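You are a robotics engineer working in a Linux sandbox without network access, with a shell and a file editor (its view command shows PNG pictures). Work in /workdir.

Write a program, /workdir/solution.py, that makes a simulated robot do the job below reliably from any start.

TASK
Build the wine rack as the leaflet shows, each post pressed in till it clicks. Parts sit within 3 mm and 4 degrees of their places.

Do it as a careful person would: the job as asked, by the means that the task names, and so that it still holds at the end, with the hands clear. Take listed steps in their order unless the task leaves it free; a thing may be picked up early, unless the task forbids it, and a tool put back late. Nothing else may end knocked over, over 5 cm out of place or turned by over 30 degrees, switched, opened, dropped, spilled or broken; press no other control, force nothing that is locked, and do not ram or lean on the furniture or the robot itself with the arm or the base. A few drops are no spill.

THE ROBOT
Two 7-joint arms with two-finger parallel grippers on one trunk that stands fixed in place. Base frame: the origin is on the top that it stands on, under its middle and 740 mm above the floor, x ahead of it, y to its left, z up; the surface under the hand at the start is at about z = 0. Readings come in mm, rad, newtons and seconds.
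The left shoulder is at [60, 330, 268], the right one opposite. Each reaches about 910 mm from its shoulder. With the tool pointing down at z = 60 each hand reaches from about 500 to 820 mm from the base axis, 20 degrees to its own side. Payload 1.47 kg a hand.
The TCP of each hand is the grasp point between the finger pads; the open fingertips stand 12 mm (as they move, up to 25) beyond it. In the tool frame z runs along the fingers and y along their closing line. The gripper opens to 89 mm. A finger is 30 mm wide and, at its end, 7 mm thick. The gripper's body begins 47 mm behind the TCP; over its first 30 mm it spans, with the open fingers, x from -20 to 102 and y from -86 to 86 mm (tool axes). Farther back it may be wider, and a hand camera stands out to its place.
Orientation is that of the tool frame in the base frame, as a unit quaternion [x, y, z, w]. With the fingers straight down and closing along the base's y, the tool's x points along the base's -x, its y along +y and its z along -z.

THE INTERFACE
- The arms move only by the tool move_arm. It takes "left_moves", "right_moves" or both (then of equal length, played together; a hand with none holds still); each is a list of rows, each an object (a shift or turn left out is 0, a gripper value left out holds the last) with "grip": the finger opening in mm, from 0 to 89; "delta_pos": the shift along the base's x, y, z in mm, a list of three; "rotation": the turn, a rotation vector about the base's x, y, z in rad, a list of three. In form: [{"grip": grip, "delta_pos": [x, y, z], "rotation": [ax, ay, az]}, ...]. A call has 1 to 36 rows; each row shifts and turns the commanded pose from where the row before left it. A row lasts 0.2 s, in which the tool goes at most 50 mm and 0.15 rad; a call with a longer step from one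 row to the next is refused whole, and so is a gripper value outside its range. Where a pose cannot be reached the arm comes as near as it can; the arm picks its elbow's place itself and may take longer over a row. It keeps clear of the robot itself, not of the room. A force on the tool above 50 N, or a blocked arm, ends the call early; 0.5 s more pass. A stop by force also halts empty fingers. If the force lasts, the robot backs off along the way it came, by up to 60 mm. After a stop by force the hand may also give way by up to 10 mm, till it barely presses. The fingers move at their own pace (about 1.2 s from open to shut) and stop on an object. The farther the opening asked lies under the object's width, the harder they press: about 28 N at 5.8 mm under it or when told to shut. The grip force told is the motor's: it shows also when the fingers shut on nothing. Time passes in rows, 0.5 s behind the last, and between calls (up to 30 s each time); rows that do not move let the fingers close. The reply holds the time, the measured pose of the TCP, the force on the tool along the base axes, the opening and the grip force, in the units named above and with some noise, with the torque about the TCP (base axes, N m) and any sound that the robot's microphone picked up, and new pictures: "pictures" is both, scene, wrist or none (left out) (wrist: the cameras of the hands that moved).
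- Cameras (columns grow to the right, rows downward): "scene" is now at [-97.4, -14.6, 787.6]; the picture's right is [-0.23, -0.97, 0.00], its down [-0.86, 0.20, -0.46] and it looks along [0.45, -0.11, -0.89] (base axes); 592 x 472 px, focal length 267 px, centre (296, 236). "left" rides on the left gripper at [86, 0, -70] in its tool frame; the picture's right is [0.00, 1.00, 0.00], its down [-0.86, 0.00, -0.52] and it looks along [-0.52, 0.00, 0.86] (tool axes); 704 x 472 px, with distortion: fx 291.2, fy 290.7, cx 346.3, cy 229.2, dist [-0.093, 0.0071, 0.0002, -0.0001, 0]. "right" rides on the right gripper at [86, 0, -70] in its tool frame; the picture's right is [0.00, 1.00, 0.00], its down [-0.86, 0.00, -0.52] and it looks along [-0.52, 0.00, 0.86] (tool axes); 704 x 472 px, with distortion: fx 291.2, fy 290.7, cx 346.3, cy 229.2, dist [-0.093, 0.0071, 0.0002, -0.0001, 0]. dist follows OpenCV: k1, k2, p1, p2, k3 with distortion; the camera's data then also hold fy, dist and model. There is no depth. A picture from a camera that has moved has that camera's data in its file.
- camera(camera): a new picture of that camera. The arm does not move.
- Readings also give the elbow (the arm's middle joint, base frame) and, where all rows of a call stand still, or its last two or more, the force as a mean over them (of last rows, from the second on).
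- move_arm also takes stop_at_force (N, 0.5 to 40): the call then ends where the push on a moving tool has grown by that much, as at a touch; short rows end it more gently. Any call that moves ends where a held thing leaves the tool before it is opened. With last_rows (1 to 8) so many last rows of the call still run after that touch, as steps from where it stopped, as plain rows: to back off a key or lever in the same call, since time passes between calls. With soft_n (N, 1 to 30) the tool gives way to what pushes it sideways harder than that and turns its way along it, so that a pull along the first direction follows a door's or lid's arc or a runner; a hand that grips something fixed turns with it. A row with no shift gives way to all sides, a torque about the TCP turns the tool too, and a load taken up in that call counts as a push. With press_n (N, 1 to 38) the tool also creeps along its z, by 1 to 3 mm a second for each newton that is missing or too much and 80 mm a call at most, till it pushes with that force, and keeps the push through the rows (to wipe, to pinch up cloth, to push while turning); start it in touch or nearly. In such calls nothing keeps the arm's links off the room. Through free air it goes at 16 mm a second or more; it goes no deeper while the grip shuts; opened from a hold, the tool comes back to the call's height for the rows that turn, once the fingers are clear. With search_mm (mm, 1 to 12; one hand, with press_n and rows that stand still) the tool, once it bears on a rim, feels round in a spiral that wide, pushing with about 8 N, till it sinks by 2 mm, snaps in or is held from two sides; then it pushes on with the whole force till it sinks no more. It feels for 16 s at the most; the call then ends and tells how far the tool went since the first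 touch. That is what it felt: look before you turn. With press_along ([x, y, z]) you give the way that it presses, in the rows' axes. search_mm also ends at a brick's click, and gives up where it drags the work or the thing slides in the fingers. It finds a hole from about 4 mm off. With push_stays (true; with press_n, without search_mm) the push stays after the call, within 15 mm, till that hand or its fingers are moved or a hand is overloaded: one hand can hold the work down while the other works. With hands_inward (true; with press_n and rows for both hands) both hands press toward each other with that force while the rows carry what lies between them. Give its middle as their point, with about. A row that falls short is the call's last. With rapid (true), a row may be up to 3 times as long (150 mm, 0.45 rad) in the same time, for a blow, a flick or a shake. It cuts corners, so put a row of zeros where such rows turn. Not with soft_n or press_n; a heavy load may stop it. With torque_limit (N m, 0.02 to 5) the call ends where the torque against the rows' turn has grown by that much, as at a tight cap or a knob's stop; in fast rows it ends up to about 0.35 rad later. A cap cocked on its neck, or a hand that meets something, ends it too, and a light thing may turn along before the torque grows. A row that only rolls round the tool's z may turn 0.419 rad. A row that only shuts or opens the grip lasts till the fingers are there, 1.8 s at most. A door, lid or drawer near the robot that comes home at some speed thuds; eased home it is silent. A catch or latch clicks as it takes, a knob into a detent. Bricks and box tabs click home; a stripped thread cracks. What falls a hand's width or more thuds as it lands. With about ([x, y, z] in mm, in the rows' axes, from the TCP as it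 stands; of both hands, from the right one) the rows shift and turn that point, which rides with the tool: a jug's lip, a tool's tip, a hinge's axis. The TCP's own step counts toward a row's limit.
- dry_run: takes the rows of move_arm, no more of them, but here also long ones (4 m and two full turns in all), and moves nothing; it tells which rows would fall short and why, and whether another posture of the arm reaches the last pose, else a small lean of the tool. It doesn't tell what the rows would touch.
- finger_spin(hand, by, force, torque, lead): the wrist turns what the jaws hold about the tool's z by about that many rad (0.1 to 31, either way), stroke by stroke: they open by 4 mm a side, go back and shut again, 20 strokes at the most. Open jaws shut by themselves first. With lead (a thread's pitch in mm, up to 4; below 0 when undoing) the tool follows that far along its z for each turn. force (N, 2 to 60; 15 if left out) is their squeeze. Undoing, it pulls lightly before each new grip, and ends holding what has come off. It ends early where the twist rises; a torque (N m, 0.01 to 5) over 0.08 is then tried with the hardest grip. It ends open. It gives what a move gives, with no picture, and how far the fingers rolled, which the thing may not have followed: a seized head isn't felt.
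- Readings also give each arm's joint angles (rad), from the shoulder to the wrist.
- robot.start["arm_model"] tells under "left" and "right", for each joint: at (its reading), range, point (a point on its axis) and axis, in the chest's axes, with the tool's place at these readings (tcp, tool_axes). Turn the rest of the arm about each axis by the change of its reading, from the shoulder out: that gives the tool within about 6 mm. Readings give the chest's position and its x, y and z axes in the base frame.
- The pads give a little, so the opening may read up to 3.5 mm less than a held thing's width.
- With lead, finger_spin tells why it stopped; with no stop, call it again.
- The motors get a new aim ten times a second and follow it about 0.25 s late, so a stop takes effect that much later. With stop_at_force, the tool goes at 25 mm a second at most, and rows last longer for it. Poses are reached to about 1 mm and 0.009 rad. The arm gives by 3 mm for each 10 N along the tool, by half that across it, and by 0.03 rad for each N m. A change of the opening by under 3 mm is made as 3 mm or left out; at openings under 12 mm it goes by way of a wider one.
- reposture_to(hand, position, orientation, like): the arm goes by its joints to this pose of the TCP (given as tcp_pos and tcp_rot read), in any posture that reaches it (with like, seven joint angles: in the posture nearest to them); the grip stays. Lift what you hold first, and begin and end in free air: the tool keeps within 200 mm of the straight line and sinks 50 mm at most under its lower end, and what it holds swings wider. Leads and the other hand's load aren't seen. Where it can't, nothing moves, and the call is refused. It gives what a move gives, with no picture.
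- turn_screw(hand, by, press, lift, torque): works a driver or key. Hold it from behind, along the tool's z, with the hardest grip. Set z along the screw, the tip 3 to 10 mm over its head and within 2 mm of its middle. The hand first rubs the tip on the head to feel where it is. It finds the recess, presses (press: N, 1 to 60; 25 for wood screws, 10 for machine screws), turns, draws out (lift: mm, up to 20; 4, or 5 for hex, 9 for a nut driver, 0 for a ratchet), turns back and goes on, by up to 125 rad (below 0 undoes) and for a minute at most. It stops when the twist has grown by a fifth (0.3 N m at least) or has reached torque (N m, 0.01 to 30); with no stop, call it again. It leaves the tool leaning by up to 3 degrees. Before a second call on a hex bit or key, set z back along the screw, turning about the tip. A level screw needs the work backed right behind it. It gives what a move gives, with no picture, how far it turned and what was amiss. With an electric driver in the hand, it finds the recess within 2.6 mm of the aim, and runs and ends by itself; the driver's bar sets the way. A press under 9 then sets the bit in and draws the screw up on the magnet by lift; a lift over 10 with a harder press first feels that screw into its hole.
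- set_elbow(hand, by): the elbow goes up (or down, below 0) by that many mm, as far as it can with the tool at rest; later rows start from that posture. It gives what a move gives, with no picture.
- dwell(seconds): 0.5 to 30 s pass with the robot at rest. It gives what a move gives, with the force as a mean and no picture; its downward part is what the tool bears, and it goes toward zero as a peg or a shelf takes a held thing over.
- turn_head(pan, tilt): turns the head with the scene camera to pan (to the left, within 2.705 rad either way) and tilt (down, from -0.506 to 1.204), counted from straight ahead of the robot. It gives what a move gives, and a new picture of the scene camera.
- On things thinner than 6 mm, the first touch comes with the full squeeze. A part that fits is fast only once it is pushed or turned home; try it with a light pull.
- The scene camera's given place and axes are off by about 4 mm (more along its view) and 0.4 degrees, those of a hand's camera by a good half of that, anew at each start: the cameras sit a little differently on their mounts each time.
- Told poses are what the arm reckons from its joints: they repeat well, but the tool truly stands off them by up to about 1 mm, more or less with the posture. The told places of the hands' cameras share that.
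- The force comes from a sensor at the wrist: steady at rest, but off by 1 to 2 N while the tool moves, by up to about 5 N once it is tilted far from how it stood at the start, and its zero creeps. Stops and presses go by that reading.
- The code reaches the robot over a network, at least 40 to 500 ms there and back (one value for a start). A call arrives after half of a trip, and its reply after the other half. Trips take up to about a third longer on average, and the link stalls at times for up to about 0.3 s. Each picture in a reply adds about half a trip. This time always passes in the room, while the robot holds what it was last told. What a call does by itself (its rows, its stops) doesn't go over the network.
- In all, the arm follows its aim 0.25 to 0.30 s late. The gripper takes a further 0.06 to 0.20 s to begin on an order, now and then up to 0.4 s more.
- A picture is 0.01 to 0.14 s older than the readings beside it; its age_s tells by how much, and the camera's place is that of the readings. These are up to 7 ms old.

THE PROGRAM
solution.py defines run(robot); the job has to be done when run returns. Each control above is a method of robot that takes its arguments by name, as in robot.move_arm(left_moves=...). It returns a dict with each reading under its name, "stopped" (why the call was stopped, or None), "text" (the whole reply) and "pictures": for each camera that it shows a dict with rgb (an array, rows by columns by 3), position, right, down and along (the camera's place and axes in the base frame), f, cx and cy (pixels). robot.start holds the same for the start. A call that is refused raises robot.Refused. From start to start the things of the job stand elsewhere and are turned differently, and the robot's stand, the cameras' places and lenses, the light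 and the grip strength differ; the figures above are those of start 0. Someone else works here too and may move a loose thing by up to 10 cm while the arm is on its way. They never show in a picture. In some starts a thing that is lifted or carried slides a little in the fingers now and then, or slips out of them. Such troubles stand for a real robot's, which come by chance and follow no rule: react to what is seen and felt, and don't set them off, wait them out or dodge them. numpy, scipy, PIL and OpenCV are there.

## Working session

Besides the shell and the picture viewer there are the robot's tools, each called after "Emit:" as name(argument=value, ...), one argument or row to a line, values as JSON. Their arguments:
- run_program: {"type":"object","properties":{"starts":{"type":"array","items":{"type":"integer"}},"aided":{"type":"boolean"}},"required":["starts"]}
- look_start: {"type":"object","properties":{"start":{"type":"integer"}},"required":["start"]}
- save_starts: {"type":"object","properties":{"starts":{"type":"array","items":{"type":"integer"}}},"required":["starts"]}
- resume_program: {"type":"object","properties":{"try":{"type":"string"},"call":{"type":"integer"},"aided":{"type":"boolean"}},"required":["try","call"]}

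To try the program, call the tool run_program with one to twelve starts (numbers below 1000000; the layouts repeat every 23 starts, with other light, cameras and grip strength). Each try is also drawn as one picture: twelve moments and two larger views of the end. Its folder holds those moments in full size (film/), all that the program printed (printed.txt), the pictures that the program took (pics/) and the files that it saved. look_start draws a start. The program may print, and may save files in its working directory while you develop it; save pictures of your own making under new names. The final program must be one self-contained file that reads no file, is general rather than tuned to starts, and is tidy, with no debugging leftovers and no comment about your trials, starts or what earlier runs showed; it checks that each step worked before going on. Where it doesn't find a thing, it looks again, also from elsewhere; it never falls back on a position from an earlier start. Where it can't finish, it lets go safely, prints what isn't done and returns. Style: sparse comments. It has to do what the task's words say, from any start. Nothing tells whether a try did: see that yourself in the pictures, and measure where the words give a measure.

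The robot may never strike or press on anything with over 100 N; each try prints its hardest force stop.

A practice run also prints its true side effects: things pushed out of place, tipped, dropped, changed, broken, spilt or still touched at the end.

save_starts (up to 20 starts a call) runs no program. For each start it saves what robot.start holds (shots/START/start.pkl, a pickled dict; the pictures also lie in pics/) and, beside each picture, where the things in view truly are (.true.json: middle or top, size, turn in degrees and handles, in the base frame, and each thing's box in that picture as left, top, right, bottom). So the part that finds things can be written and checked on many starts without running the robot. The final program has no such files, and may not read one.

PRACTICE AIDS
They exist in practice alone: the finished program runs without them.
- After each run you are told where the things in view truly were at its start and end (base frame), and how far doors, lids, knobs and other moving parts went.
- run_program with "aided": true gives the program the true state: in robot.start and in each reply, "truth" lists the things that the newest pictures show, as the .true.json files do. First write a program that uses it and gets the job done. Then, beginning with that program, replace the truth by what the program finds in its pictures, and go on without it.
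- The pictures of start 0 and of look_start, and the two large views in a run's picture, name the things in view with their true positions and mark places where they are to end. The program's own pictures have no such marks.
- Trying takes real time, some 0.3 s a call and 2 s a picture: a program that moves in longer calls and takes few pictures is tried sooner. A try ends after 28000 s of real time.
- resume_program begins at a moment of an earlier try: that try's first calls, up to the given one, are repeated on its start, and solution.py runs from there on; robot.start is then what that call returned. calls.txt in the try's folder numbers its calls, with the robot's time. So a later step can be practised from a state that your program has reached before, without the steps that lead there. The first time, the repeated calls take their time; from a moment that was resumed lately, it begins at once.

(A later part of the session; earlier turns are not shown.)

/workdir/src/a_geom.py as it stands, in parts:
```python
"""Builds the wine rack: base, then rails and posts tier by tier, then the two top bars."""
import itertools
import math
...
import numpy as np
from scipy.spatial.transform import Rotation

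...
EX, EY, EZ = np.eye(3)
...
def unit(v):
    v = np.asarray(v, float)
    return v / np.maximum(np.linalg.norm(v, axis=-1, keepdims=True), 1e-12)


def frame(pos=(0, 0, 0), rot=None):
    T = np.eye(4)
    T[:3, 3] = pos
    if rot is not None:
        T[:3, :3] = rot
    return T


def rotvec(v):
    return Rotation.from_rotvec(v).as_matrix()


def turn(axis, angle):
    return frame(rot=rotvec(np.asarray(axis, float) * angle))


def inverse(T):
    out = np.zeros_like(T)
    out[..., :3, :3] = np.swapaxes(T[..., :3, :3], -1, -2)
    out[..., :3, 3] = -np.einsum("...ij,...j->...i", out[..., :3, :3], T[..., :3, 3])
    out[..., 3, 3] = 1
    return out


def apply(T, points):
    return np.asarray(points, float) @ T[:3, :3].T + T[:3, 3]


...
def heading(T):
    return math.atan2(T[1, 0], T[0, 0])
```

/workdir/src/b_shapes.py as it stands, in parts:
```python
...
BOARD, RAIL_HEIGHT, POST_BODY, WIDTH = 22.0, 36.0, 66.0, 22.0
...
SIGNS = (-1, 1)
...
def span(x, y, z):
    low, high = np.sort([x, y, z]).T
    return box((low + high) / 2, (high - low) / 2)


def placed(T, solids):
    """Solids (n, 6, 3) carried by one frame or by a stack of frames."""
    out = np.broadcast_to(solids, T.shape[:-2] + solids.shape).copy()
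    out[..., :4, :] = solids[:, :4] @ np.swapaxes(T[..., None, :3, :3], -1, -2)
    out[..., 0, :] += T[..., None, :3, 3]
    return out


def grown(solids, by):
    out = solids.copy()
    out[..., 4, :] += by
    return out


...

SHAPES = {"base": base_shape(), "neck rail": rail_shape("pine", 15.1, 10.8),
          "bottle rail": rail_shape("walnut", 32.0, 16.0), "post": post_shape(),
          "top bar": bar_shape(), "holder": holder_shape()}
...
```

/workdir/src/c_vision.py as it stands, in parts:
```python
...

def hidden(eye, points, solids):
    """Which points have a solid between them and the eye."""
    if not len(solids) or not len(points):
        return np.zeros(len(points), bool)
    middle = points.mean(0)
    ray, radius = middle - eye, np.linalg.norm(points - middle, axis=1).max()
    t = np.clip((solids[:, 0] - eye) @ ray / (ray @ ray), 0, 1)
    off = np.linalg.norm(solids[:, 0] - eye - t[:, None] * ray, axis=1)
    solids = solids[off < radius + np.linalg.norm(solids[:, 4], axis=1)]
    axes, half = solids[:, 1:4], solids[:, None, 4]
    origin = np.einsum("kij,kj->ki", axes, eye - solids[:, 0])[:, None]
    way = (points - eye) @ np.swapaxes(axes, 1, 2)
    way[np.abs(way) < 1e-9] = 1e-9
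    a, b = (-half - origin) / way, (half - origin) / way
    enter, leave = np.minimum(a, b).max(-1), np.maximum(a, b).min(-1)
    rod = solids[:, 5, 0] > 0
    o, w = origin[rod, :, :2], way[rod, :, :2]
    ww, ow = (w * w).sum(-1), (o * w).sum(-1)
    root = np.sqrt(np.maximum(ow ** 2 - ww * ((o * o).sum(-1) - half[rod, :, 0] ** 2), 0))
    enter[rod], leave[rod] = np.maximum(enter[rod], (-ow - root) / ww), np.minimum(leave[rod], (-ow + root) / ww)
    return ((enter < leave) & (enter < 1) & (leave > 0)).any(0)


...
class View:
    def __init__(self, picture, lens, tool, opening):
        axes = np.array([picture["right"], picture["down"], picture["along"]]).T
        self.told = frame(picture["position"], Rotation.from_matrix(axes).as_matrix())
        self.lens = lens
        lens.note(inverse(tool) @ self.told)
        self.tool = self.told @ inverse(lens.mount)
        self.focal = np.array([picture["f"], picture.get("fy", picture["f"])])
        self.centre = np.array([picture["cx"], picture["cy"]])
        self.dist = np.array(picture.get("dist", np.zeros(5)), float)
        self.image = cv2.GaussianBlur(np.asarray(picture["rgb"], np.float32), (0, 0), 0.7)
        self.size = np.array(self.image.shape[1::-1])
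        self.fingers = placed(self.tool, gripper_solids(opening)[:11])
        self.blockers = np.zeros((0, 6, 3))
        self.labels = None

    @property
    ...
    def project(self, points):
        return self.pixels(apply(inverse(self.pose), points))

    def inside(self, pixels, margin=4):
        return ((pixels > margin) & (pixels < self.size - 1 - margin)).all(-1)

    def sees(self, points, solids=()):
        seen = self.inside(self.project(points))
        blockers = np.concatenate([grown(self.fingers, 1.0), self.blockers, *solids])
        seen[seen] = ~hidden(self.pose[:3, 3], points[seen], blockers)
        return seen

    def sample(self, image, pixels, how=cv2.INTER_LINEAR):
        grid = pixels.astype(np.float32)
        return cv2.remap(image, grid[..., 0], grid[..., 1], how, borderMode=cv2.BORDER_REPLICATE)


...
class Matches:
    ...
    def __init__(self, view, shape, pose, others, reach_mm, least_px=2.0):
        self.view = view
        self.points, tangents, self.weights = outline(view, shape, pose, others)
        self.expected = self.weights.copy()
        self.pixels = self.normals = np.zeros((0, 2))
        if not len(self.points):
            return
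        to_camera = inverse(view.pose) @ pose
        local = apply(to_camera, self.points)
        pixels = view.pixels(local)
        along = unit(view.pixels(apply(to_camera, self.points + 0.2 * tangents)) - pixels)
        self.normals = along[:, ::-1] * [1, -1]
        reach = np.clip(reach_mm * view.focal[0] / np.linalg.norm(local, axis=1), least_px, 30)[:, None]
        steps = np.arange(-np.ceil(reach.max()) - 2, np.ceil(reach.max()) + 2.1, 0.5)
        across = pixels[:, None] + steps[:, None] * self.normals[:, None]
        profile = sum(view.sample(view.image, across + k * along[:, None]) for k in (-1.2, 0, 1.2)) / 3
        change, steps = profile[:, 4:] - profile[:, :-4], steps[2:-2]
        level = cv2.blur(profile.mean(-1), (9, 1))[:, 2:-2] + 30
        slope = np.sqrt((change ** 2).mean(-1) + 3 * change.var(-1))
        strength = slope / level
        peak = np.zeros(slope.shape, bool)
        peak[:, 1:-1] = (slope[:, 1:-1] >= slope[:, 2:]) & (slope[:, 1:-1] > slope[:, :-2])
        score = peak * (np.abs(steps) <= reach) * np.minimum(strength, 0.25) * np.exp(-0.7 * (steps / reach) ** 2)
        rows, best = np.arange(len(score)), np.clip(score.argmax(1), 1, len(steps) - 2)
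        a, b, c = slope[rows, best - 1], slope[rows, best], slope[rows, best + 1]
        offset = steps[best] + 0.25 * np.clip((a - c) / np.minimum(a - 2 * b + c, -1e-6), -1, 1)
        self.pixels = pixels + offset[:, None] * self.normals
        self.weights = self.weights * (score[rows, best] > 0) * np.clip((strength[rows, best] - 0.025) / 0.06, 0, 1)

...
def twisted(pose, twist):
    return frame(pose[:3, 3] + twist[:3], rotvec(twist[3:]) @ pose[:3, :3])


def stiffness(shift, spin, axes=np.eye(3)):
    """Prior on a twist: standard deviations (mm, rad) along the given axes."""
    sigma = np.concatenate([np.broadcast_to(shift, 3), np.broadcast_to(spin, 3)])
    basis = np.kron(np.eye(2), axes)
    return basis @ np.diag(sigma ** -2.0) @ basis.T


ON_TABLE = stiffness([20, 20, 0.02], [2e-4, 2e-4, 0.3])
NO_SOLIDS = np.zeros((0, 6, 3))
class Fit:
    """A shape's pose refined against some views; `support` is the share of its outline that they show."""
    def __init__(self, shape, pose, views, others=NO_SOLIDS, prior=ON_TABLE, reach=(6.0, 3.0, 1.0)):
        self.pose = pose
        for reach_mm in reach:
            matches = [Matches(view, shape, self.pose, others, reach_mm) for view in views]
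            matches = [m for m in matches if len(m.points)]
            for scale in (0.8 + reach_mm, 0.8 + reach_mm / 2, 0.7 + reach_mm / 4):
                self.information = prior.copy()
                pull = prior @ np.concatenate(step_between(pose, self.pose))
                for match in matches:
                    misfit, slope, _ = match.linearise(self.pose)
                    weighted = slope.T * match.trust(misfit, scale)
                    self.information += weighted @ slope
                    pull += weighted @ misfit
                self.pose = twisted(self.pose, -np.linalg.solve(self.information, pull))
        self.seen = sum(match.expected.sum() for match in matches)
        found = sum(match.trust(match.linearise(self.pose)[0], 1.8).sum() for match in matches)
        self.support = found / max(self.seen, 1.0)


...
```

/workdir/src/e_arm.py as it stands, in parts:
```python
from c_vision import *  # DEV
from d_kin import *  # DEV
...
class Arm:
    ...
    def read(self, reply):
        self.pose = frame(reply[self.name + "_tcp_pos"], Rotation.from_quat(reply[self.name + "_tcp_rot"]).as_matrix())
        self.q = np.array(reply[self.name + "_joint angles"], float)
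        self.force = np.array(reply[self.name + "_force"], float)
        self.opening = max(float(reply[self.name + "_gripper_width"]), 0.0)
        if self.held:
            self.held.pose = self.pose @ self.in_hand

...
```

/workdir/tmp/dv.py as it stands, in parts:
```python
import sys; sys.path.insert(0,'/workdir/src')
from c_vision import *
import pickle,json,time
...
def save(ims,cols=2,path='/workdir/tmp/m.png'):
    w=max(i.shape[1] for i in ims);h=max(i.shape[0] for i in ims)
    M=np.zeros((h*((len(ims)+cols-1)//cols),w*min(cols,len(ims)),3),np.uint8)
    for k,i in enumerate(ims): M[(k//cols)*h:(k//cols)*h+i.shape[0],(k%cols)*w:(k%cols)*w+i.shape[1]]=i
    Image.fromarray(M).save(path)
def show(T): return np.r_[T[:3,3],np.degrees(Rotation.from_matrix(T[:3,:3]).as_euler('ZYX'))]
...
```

```bash
cd /workdir && python - <<'EOF'
s=open('src/c_vision.py').read()
s=s.replace('''def hidden(eye, points, solids):
    """Which points have a solid between them and the eye."""
    if not len(solids) or not len(points):
        return np.zeros(len(points), bool)''','''COLOURS = {"table": [(-0.65, 0, 0), (0.15, 0, 0)],
           "cream": [(-0.2, 0.07, 0.09), (0.45, 0.05, 0.05)],
           "base": [(-0.65, 0.37, 0.45), (-0.05, 0.32, 0.44)],
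           "pine": [(-0.7, 0.23, 0.36), (0, 0.2, 0.36), (0.4, 0.07, 0.21)],
           "ochre": [(-0.6, 0.27, 0.48), (0.1, 0.24, 0.45)],
           "walnut": [(-1.7, 0.31, 0.22), (-0.6, 0.43, 0.37)],
           "black": [(-1.6, 0.14, 0.15), (-1.9, 0.03, 0.02), (-1.0, 0.05, 0.04)],
           "red": [(-1.3, 0.8, -0.06), (-0.5, 1.0, -0.13)]}
UNSEEN, OTHER = -2, -1
LABEL = {name: number for number, name in enumerate(COLOURS)}


def tones(rgb, white):
    """Log brightness, red over green and green over blue, relative to the table's colour."""
    return np.log(rgb / white + 0.04) @ np.array([[1 / 3, 1, 0], [1 / 3, -1, 1], [1 / 3, 0, -1]])


def colour_labels(rgb, white):
    tone = tones(rgb.reshape(-1, 3), white)
    misses = []
    for name, corners in COLOURS.items():
        spread = np.array([0.3, 0.12, 0.07] if name == "red" else [0.2, 0.035, 0.05])
        samples = np.concatenate([np.linspace(a, b, 4) for a, b in zip(corners, corners[1:])]) / spread
        scaled = tone / spread
        misses.append(((samples ** 2).sum(1) - 2 * scaled @ samples.T).min(1) + (scaled ** 2).sum(1))
    return np.where(np.min(misses, 0) < 9, np.argmin(misses, 0), OTHER).astype(np.int8).reshape(rgb.shape[:-1])


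def lattice(xs, ys, zs):
    return np.stack(np.meshgrid(xs, ys, zs, indexing="ij"), -1).reshape(-1, 3).astype(float)


TABLE_SPOTS = lattice(np.arange(0, 700, 16), np.arange(-480, 480, 16), [0])


def first_hits(eye, points, solids):
    """At what share of the way from the eye to each point a solid is met; 1 if none is."""
    if not len(solids) or not len(points):
        return np.ones(len(points))''')
s=s.replace('''    return ((enter < leave) & (enter < 1) & (leave > 0)).any(0)''','''    return np.where((enter < leave) & (leave > 0), enter, 1).min(0, initial=1)''')
s=s.replace('''        seen[seen] = ~hidden(self.pose[:3, 3], points[seen], blockers)''','''        seen[seen] = first_hits(self.pose[:3, 3], points[seen], blockers) >= 1''')
s=s.replace('''        self.labels = None
''','')
s=s.replace('''    def sample(self, image, pixels, how=cv2.INTER_LINEAR):
        grid = pixels.astype(np.float32)
        return cv2.remap(image, grid[..., 0], grid[..., 1], how, borderMode=cv2.BORDER_REPLICATE)
''','''    def sample(self, pixels):
        grid = pixels.astype(np.float32)
        return cv2.remap(self.image, grid[..., 0], grid[..., 1], cv2.INTER_LINEAR, borderMode=cv2.BORDER_REPLICATE)

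    def colours_at(self, points):
        return self.sample(self.project(points)[None])[0] if len(points) else np.zeros((0, 3))

    def table_colours(self):
        return self.colours_at(TABLE_SPOTS[self.sees(TABLE_SPOTS)])

    @functools.cached_property
    def white(self):
        """The table's colour at this picture's exposure."""
        tone = tones(self.table_colours(), self.lens.white)
        level = tone[(np.abs(tone[:, 1:]) < 0.025).all(1) & (tone[:, 0] > -0.7), 0]
        return self.lens.white * (np.exp(np.percentile(level, 60)) - 0.04 if len(level) > 15 else 1)

    @functools.cached_property
    def labels(self):
        return colour_labels(self.image[::2, ::2], self.white)

    def labels_at(self, points, solids, table):
        """The colour shown at each point, leaving out what the solids hide and what lies beside the table."""
        eye, cell = self.pose[:3, 3], 4
        grid = lattice(*(np.arange(cell / 2, size, cell) for size in self.size), [0])[:, None, :2]
        flat = cv2.undistortPoints((grid - self.centre) / self.focal, np.eye(3), self.dist)[:, 0]
        rays = unit(np.c_[flat, np.ones(len(flat))]) @ self.pose[:3, :3].T
        solids = np.concatenate([self.fingers, self.blockers, solids])
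        depth = np.concatenate([2000 * first_hits(eye, eye + 2000 * some, solids) for some in np.array_split(rays, 24)])
        ground = eye + rays * eye[2] / np.maximum(-rays[:, 2:], 1e-6)
        beside = ((ground[:, :2] < table[0]) | (ground[:, :2] > table[1])).any(1)
        shape = (-1, len(np.arange(cell / 2, self.size[1], cell)))
        depth = cv2.erode(depth.reshape(shape), np.ones((3, 3)))
        local = apply(inverse(self.pose), points)
        pixels = self.pixels(local)
        seen = np.flatnonzero(self.inside(pixels))
        u, v = pixels[seen].T
        coarse = (u / cell).astype(int), (v / cell).astype(int)
        shown = self.labels[(v / 2 + 0.5).astype(int), (u / 2 + 0.5).astype(int)]
        masked = (np.linalg.norm(local[seen], axis=1) > depth[coarse]) | beside.reshape(shape)[coarse] & (shown != LABEL["red"])
        labels = np.full(len(points), UNSEEN, np.int8)
        labels[seen] = np.where(masked, UNSEEN, shown)
        return labels
''')
s=s.replace("view.sample(view.image, across","view.sample(across")
s+='''

def tint(shape, pose, views, others):
    """The share of the shape's visible faces that show its colour."""
    points, normals = apply(pose, shape.skin[:, 0] - 2 * shape.skin[:, 1]), shape.skin[:, 1] @ pose[:3, :3].T
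    own, labels = placed(pose, grown(shape.solids, -1)), [np.zeros(0, np.int8)]
    for view in views:
        seen = (unit(view.pose[:3, 3] - points) * normals).sum(1) > 0.4
        seen[seen] = view.sees(points[seen] + 3 * normals[seen], [own, others])
        labels.append(colour_labels(view.colours_at(points[seen]), view.white))
    labels = np.concatenate(labels)
    return ((labels == LABEL[shape.colour]).sum() + 0.5) / (len(labels) + 1)
'''
open('src/c_vision.py','w').write(s)
s=open('src/a_geom.py').read()
s=s.replace("import itertools","import functools\nimport itertools").replace("from scipy.spatial.transform","from scipy import ndimage\nfrom scipy.spatial.transform")
open('src/a_geom.py','w').write(s)
EOF
cat > src/c_search.py <<'EOF'
from c_vision import *  # DEV


# ---------------------------------------------------------------- searching by colour

ANYWHERE = np.array([[-3000.0, -3000.0], [3000.0, 3000.0]])
RAILS = ("neck rail", "bottle rail")


class Cloud:
    """The colours that some views show at the cells of a block of space."""

    CELL = 5.0

    def __init__(self, views, low, high, solids=NO_SOLIDS, table=ANYWHERE):
        axes = [np.arange(a, b + 1, self.CELL) for a, b in zip(low, high)]
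        self.low, self.shape, self.points = np.array(low, float), [len(axis) for axis in axes], lattice(*axes)
        self.labels = np.array([view.labels_at(self.points, solids, table) for view in views])
        self.seen = (self.labels != UNSEEN).sum(0)

    def votes(self, colour):
        return (self.labels == LABEL[colour]).sum(0)

    def evidence(self, colour):
        share = (self.votes(colour) - self.votes("table")) / np.maximum(self.seen, 2)
        return ndimage.gaussian_filter(np.maximum(share, 0).reshape(self.shape), 0.7, mode="nearest")

    def erase(self, pose, half):
        self.labels[:, (np.abs(apply(inverse(pose), self.points)) < half).all(1)] = OTHER

    def best_place(self, colour, core, halo, attitudes, heights, random):
        """The pose that has most of the colour at its core points and least at its halo points."""
        field = np.pad(self.evidence(colour), 1)
        offsets = np.concatenate([core, halo])
        weights = np.r_[np.full(len(core), 1 / len(core)), np.full(len(halo), -0.5 / max(len(halo), 1))]

        def scores(centres, rots, order):
            cells = (centres[:, None] + offsets @ np.swapaxes(rots, -1, -2) - self.low) / self.CELL + 1
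            return ndimage.map_coordinates(field, np.moveaxis(cells, -1, 0), order=order, prefilter=False) @ weights

        z = self.points[:, 2]
        seeds = self.points[(field[1:-1, 1:-1, 1:-1].ravel() > 0.25) & (z >= heights[0]) & (z <= heights[1])]
        if not len(seeds):
            return None, 0.0
        seeds = random.permutation(seeds)[:int(6e6 / len(attitudes) / len(offsets))]
        table = np.array([scores(seeds, rot, 0) for rot in attitudes])
        attitude, seed = np.unravel_index(table.argmax(), table.shape)
        pose, level = frame(seeds[seed], attitudes[attitude]), np.allclose(attitudes[:, 2, 2], 1)
        for size in (1, 1, 0.6, 0.4, 0.25):
            twists = size * random.normal(size=(300, 6)) * ([7, 7, 0, 0, 0, 0.05] if level else [6, 6, 4, 0.07, 0.07, 0.07])
            found = scores(pose[:3, 3] + twists[:, :3], rotvec(twists[:, 3:]) @ pose[:3, :3], 1)
            pose = twisted(pose, twists[np.argsort(-found)[:12]].mean(0))
        return pose, found.max()


def attitudes(yaws, tilts=(0,)):
    """Rotations of the x axis to so many headings at each of these tilts (degrees)."""
    return Rotation.from_euler("ZY", [(yaw * 360 / yaws, tilt) for tilt in tilts for yaw in range(yaws)
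                                      if tilt or yaw < yaws / 2], degrees=True).as_matrix()


def footprint(length, width):
    """Points inside a flat rectangle and points round it."""
    xs, ys = np.linspace(-1, 1, 11) * (length / 2 - 5), np.linspace(-1, 1, 1 + int(width / 30)) * max(width / 2 - 11, 0)
    sides = lattice(xs[1::2], np.array(SIGNS) * (width / 2 + 9), [0])
    return lattice(xs, ys, [0]), np.concatenate([sides, lattice(np.array(SIGNS) * (length / 2 + 8), ys, [0])])


def resting_poses(kind, axis):
    """How a part whose length runs along the x axis of `axis` may rest on the table or in a holder."""
    flat = frame(axis[:3, 3] * [1, 1, 0], rotvec(EZ * heading(axis)))
    if kind == "base":
        return [flat @ frame(18 * EZ)]
    if kind == "holder":
        return [flat @ turn(EZ, a) @ frame([0, -28, 9]) for a in (0, np.pi)]
    if kind == "post" and abs(axis[2, 0]) > 0.7:
        return [frame(flat[:3, 3] + 51 * EZ)]
    if kind == "post":
        return [flat @ frame(11 * EZ) @ turn(EY, s * np.pi / 2) for s in SIGNS]
    height, off = (16, 7) if kind == "top bar" else (18, 0)
    return ([flat @ frame(height * EZ) @ turn(EX, a) for a in (0, np.pi)]
            + [flat @ frame(11 * EZ) @ turn(EX, s * np.pi / 2) @ frame(-off * EZ) for s in SIGNS])


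def leaning_poses(kind, axis):
    if kind == "post":
        return [axis @ turn(EY, s * np.pi / 2) for s in SIGNS]
    return [axis @ turn(EX, k * np.pi / 4) @ frame(-7 * EZ * (kind == "top bar")) for k in range(8)]


LOOSE = stiffness(12, 0.25)
NEARLY_FLAT = stiffness([20, 20, 3], [0.04, 0.04, 0.3])


def best_views(views, pose, solids, count=5):
    spots = apply(pose, np.vstack([np.eye(3), -np.eye(3)]) * [50, 12, 20])
    worth = [view.sees(spots, [solids]).mean() / np.linalg.norm(view.pose[:3, 3] - pose[:3, 3]) for view in views]
    return [views[i] for i in np.argsort(worth)[::-1][:count] if worth[i] > 0]


def find_part(kind, cloud, views, solids, random, leaning=False):
    """Takes the likeliest part of this kind out of the cloud: its pose and how well the views bear it out."""
    shape = SHAPES[kind]
    length, width = (POST_BODY, WIDTH) if kind == "post" else 2 * shape.half[:2]
    core, halo = footprint(length, width)
    if kind == "post":
        turns, heights = attitudes(24, (0, 20, 40, 65, 90) if leaning else (90,)), (5, 300)
    elif leaning and width < 30:
        turns, heights = attitudes(60, (0, 6, 13, 22, 35)), (5, 300)
    else:
        turns, heights = attitudes(72), (15, 15)
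    axis, score = cloud.best_place(shape.colour, core, halo, turns, heights, random)
    if score < 0.15:
        return None, 0.0
    cloud.erase(axis, [length / 2 + 8, width / 2 + 5, 20 if leaning else 60])
    views = best_views(views, axis, solids)
    trials = [(pose, NEARLY_FLAT if kind == "top bar" else ON_TABLE) for pose in resting_poses(kind, axis)]
    if leaning and width < 30:
        trials += [(pose, LOOSE) for pose in leaning_poses(kind, axis)]
    fits = [Fit(shape, pose, views, solids, prior, (9.0, 5.0, 3.0, 1.5)) for pose, prior in trials]
    best = max(fits, key=lambda fit: fit.support - 0.03 * (fit.prior is LOOSE))
    report("   found", kind, show(axis), score, show(best.pose), [round(f.support, 2) for f in fits], len(views), tint(shape, best.pose, views, solids))  # DEV
    return best, min(best.support, 1.3 * tint(shape, best.pose, views, solids))


def find_table(ground):
    """The table's corners (low, high) from a cloud of the plane z = 0."""
    grey = (ground.votes("table") > ground.seen / 3).reshape(ground.shape[:2])
    patches, _ = ndimage.label(ndimage.binary_opening(grey, iterations=2))
    sizes = np.bincount(patches.ravel())
    grey = (patches > 0) & (sizes[patches] > 0.05 * sizes[1:].max())
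    spans = [np.flatnonzero(grey.sum(1 - axis) > 25)[[0, -1]] for axis in (0, 1)]
    return ground.low[:2] + ground.CELL * np.array(spans).T


def find_leaflet(ground, table, random):
    """The leaflet's stand as a solid that leans back from its foot, or none."""
    ground.labels[:, ground.points[:, 0] > table[1, 0] - 10] = OTHER
    across = np.linspace(-205, 205, 15)
    core = np.concatenate([lattice([0, 8], across, [0]), lattice([40, 80], [-205, 205], [0])])
    halo = np.concatenate([lattice([-14], across, [0]), lattice([0, 40, 80], [-225, 225], [0])])
    turns = Rotation.from_rotvec(np.outer(np.linspace(-0.8, 0.8, 33), EZ)).as_matrix()
    foot, score = ground.best_place("cream", core, halo, turns, (0, 0), random)
    report("   leaflet", show(foot), score)  # DEV
    if score < 0.15:
        return NO_SOLIDS
    return placed(foot @ turn(EY, 0.3), span((-12, 330), (-222, 222), (0, 330))[None])
EOF
sed -i 's/^        self.pose = pose$/        self.pose, self.prior = pose, prior/' src/c_vision.py && grep -n "self.pose, self.prior" src/c_vision.py
sed -i 's/^from c_vision import \*  # DEV/from c_search import *  # DEV/' src/e_arm.py
sed -i 's/^from c_vision import \*/from c_search import *\nimport c_search/' tmp/dv.py
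cat >> tmp/dv.py <<'EOF'
VERB=[True]
c_search.show=show; c_search.report=lambda *a:VERB[0] and print(*[round(x,2) if isinstance(x,float) else x for x in a])
EOF
cat > tmp/c2.py <<'EOF'
from dv import *
PAL=np.array([(128,128,160),(255,255,255),(255,128,0),(255,255,120),(0,200,200),(160,60,160),(0,255,0),(255,0,0),(0,0,0),(0,0,120)],np.uint8)
def whites(V):
    for L in {v.lens for v in V}:
        c=np.concatenate([v.table_colours() for v in V if v.lens is L]); 
        for tol in (.15,.05,.02):
            t=tones(c,np.median(c,0)); c=c[(np.abs(t[:,1:])<tol).all(1)]
        L.white=np.median(c,0)
if __name__=='__main__':
  ims=[]
  for s in (23,24,28,33):
    V=views(f'010_start{s}'); t=time.time(); whites(V); print(V[0].lens.white,V[-1].lens.white)
    g=Cloud(V,[-150,-950,0],[950,950,0]); table=find_table(g); print(table.ravel(),time.time()-t)
    lf=find_leaflet(g,table,np.random.default_rng(0)); print(time.time()-t)
    ims+=[cv2.resize(PAL[V[i].labels],None,fx=1.4,fy=1.4,interpolation=0) for i in (0,8,10)]
    im=np.stack([g.votes('table'),g.votes('cream'),g.seen/4],-1).reshape(*g.shape[:2],3); ims.append(cv2.resize(np.clip(im*60,0,255).astype(np.uint8),None,fx=1.3,fy=1.3))
  save(ims,4)
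EOF
cd tmp; python c2.py
```

```text
250:        self.pose, self.prior = pose, prior
[171.18 180.21 170.43] [167.03 174.68 166.09]
[ -95. -790.  725.  415.] 2.1205263137817383
   leaflet [ 515.74 -497.06    0.     -0.94    0.      0.  ] 0.74
2.3214104175567627
[147.77 153.4  149.44] [145.09 150.22 145.08]
[ -45. -540.  775.  660.] 2.026463031768799
   leaflet [ 514.26 -129.62    0.      0.24    0.      0.  ] 0.71
2.2272112369537354
[136.46 145.   139.23] [151.89 150.91 136.58]
[ -45. -540.  785.  660.] 2.031987428665161
   leaflet [ 536.51 -311.08    0.      8.06    0.      0.  ] 0.7
2.2367606163024902
[158.86 160.79 157.66] [160.03 161.31 152.32]
[-100. -495.  720.  705.] 2.0676937103271484
   leaflet [ 479.23 -230.4     0.     -2.8     0.      0.  ] 0.73
2.2743091583251953
```

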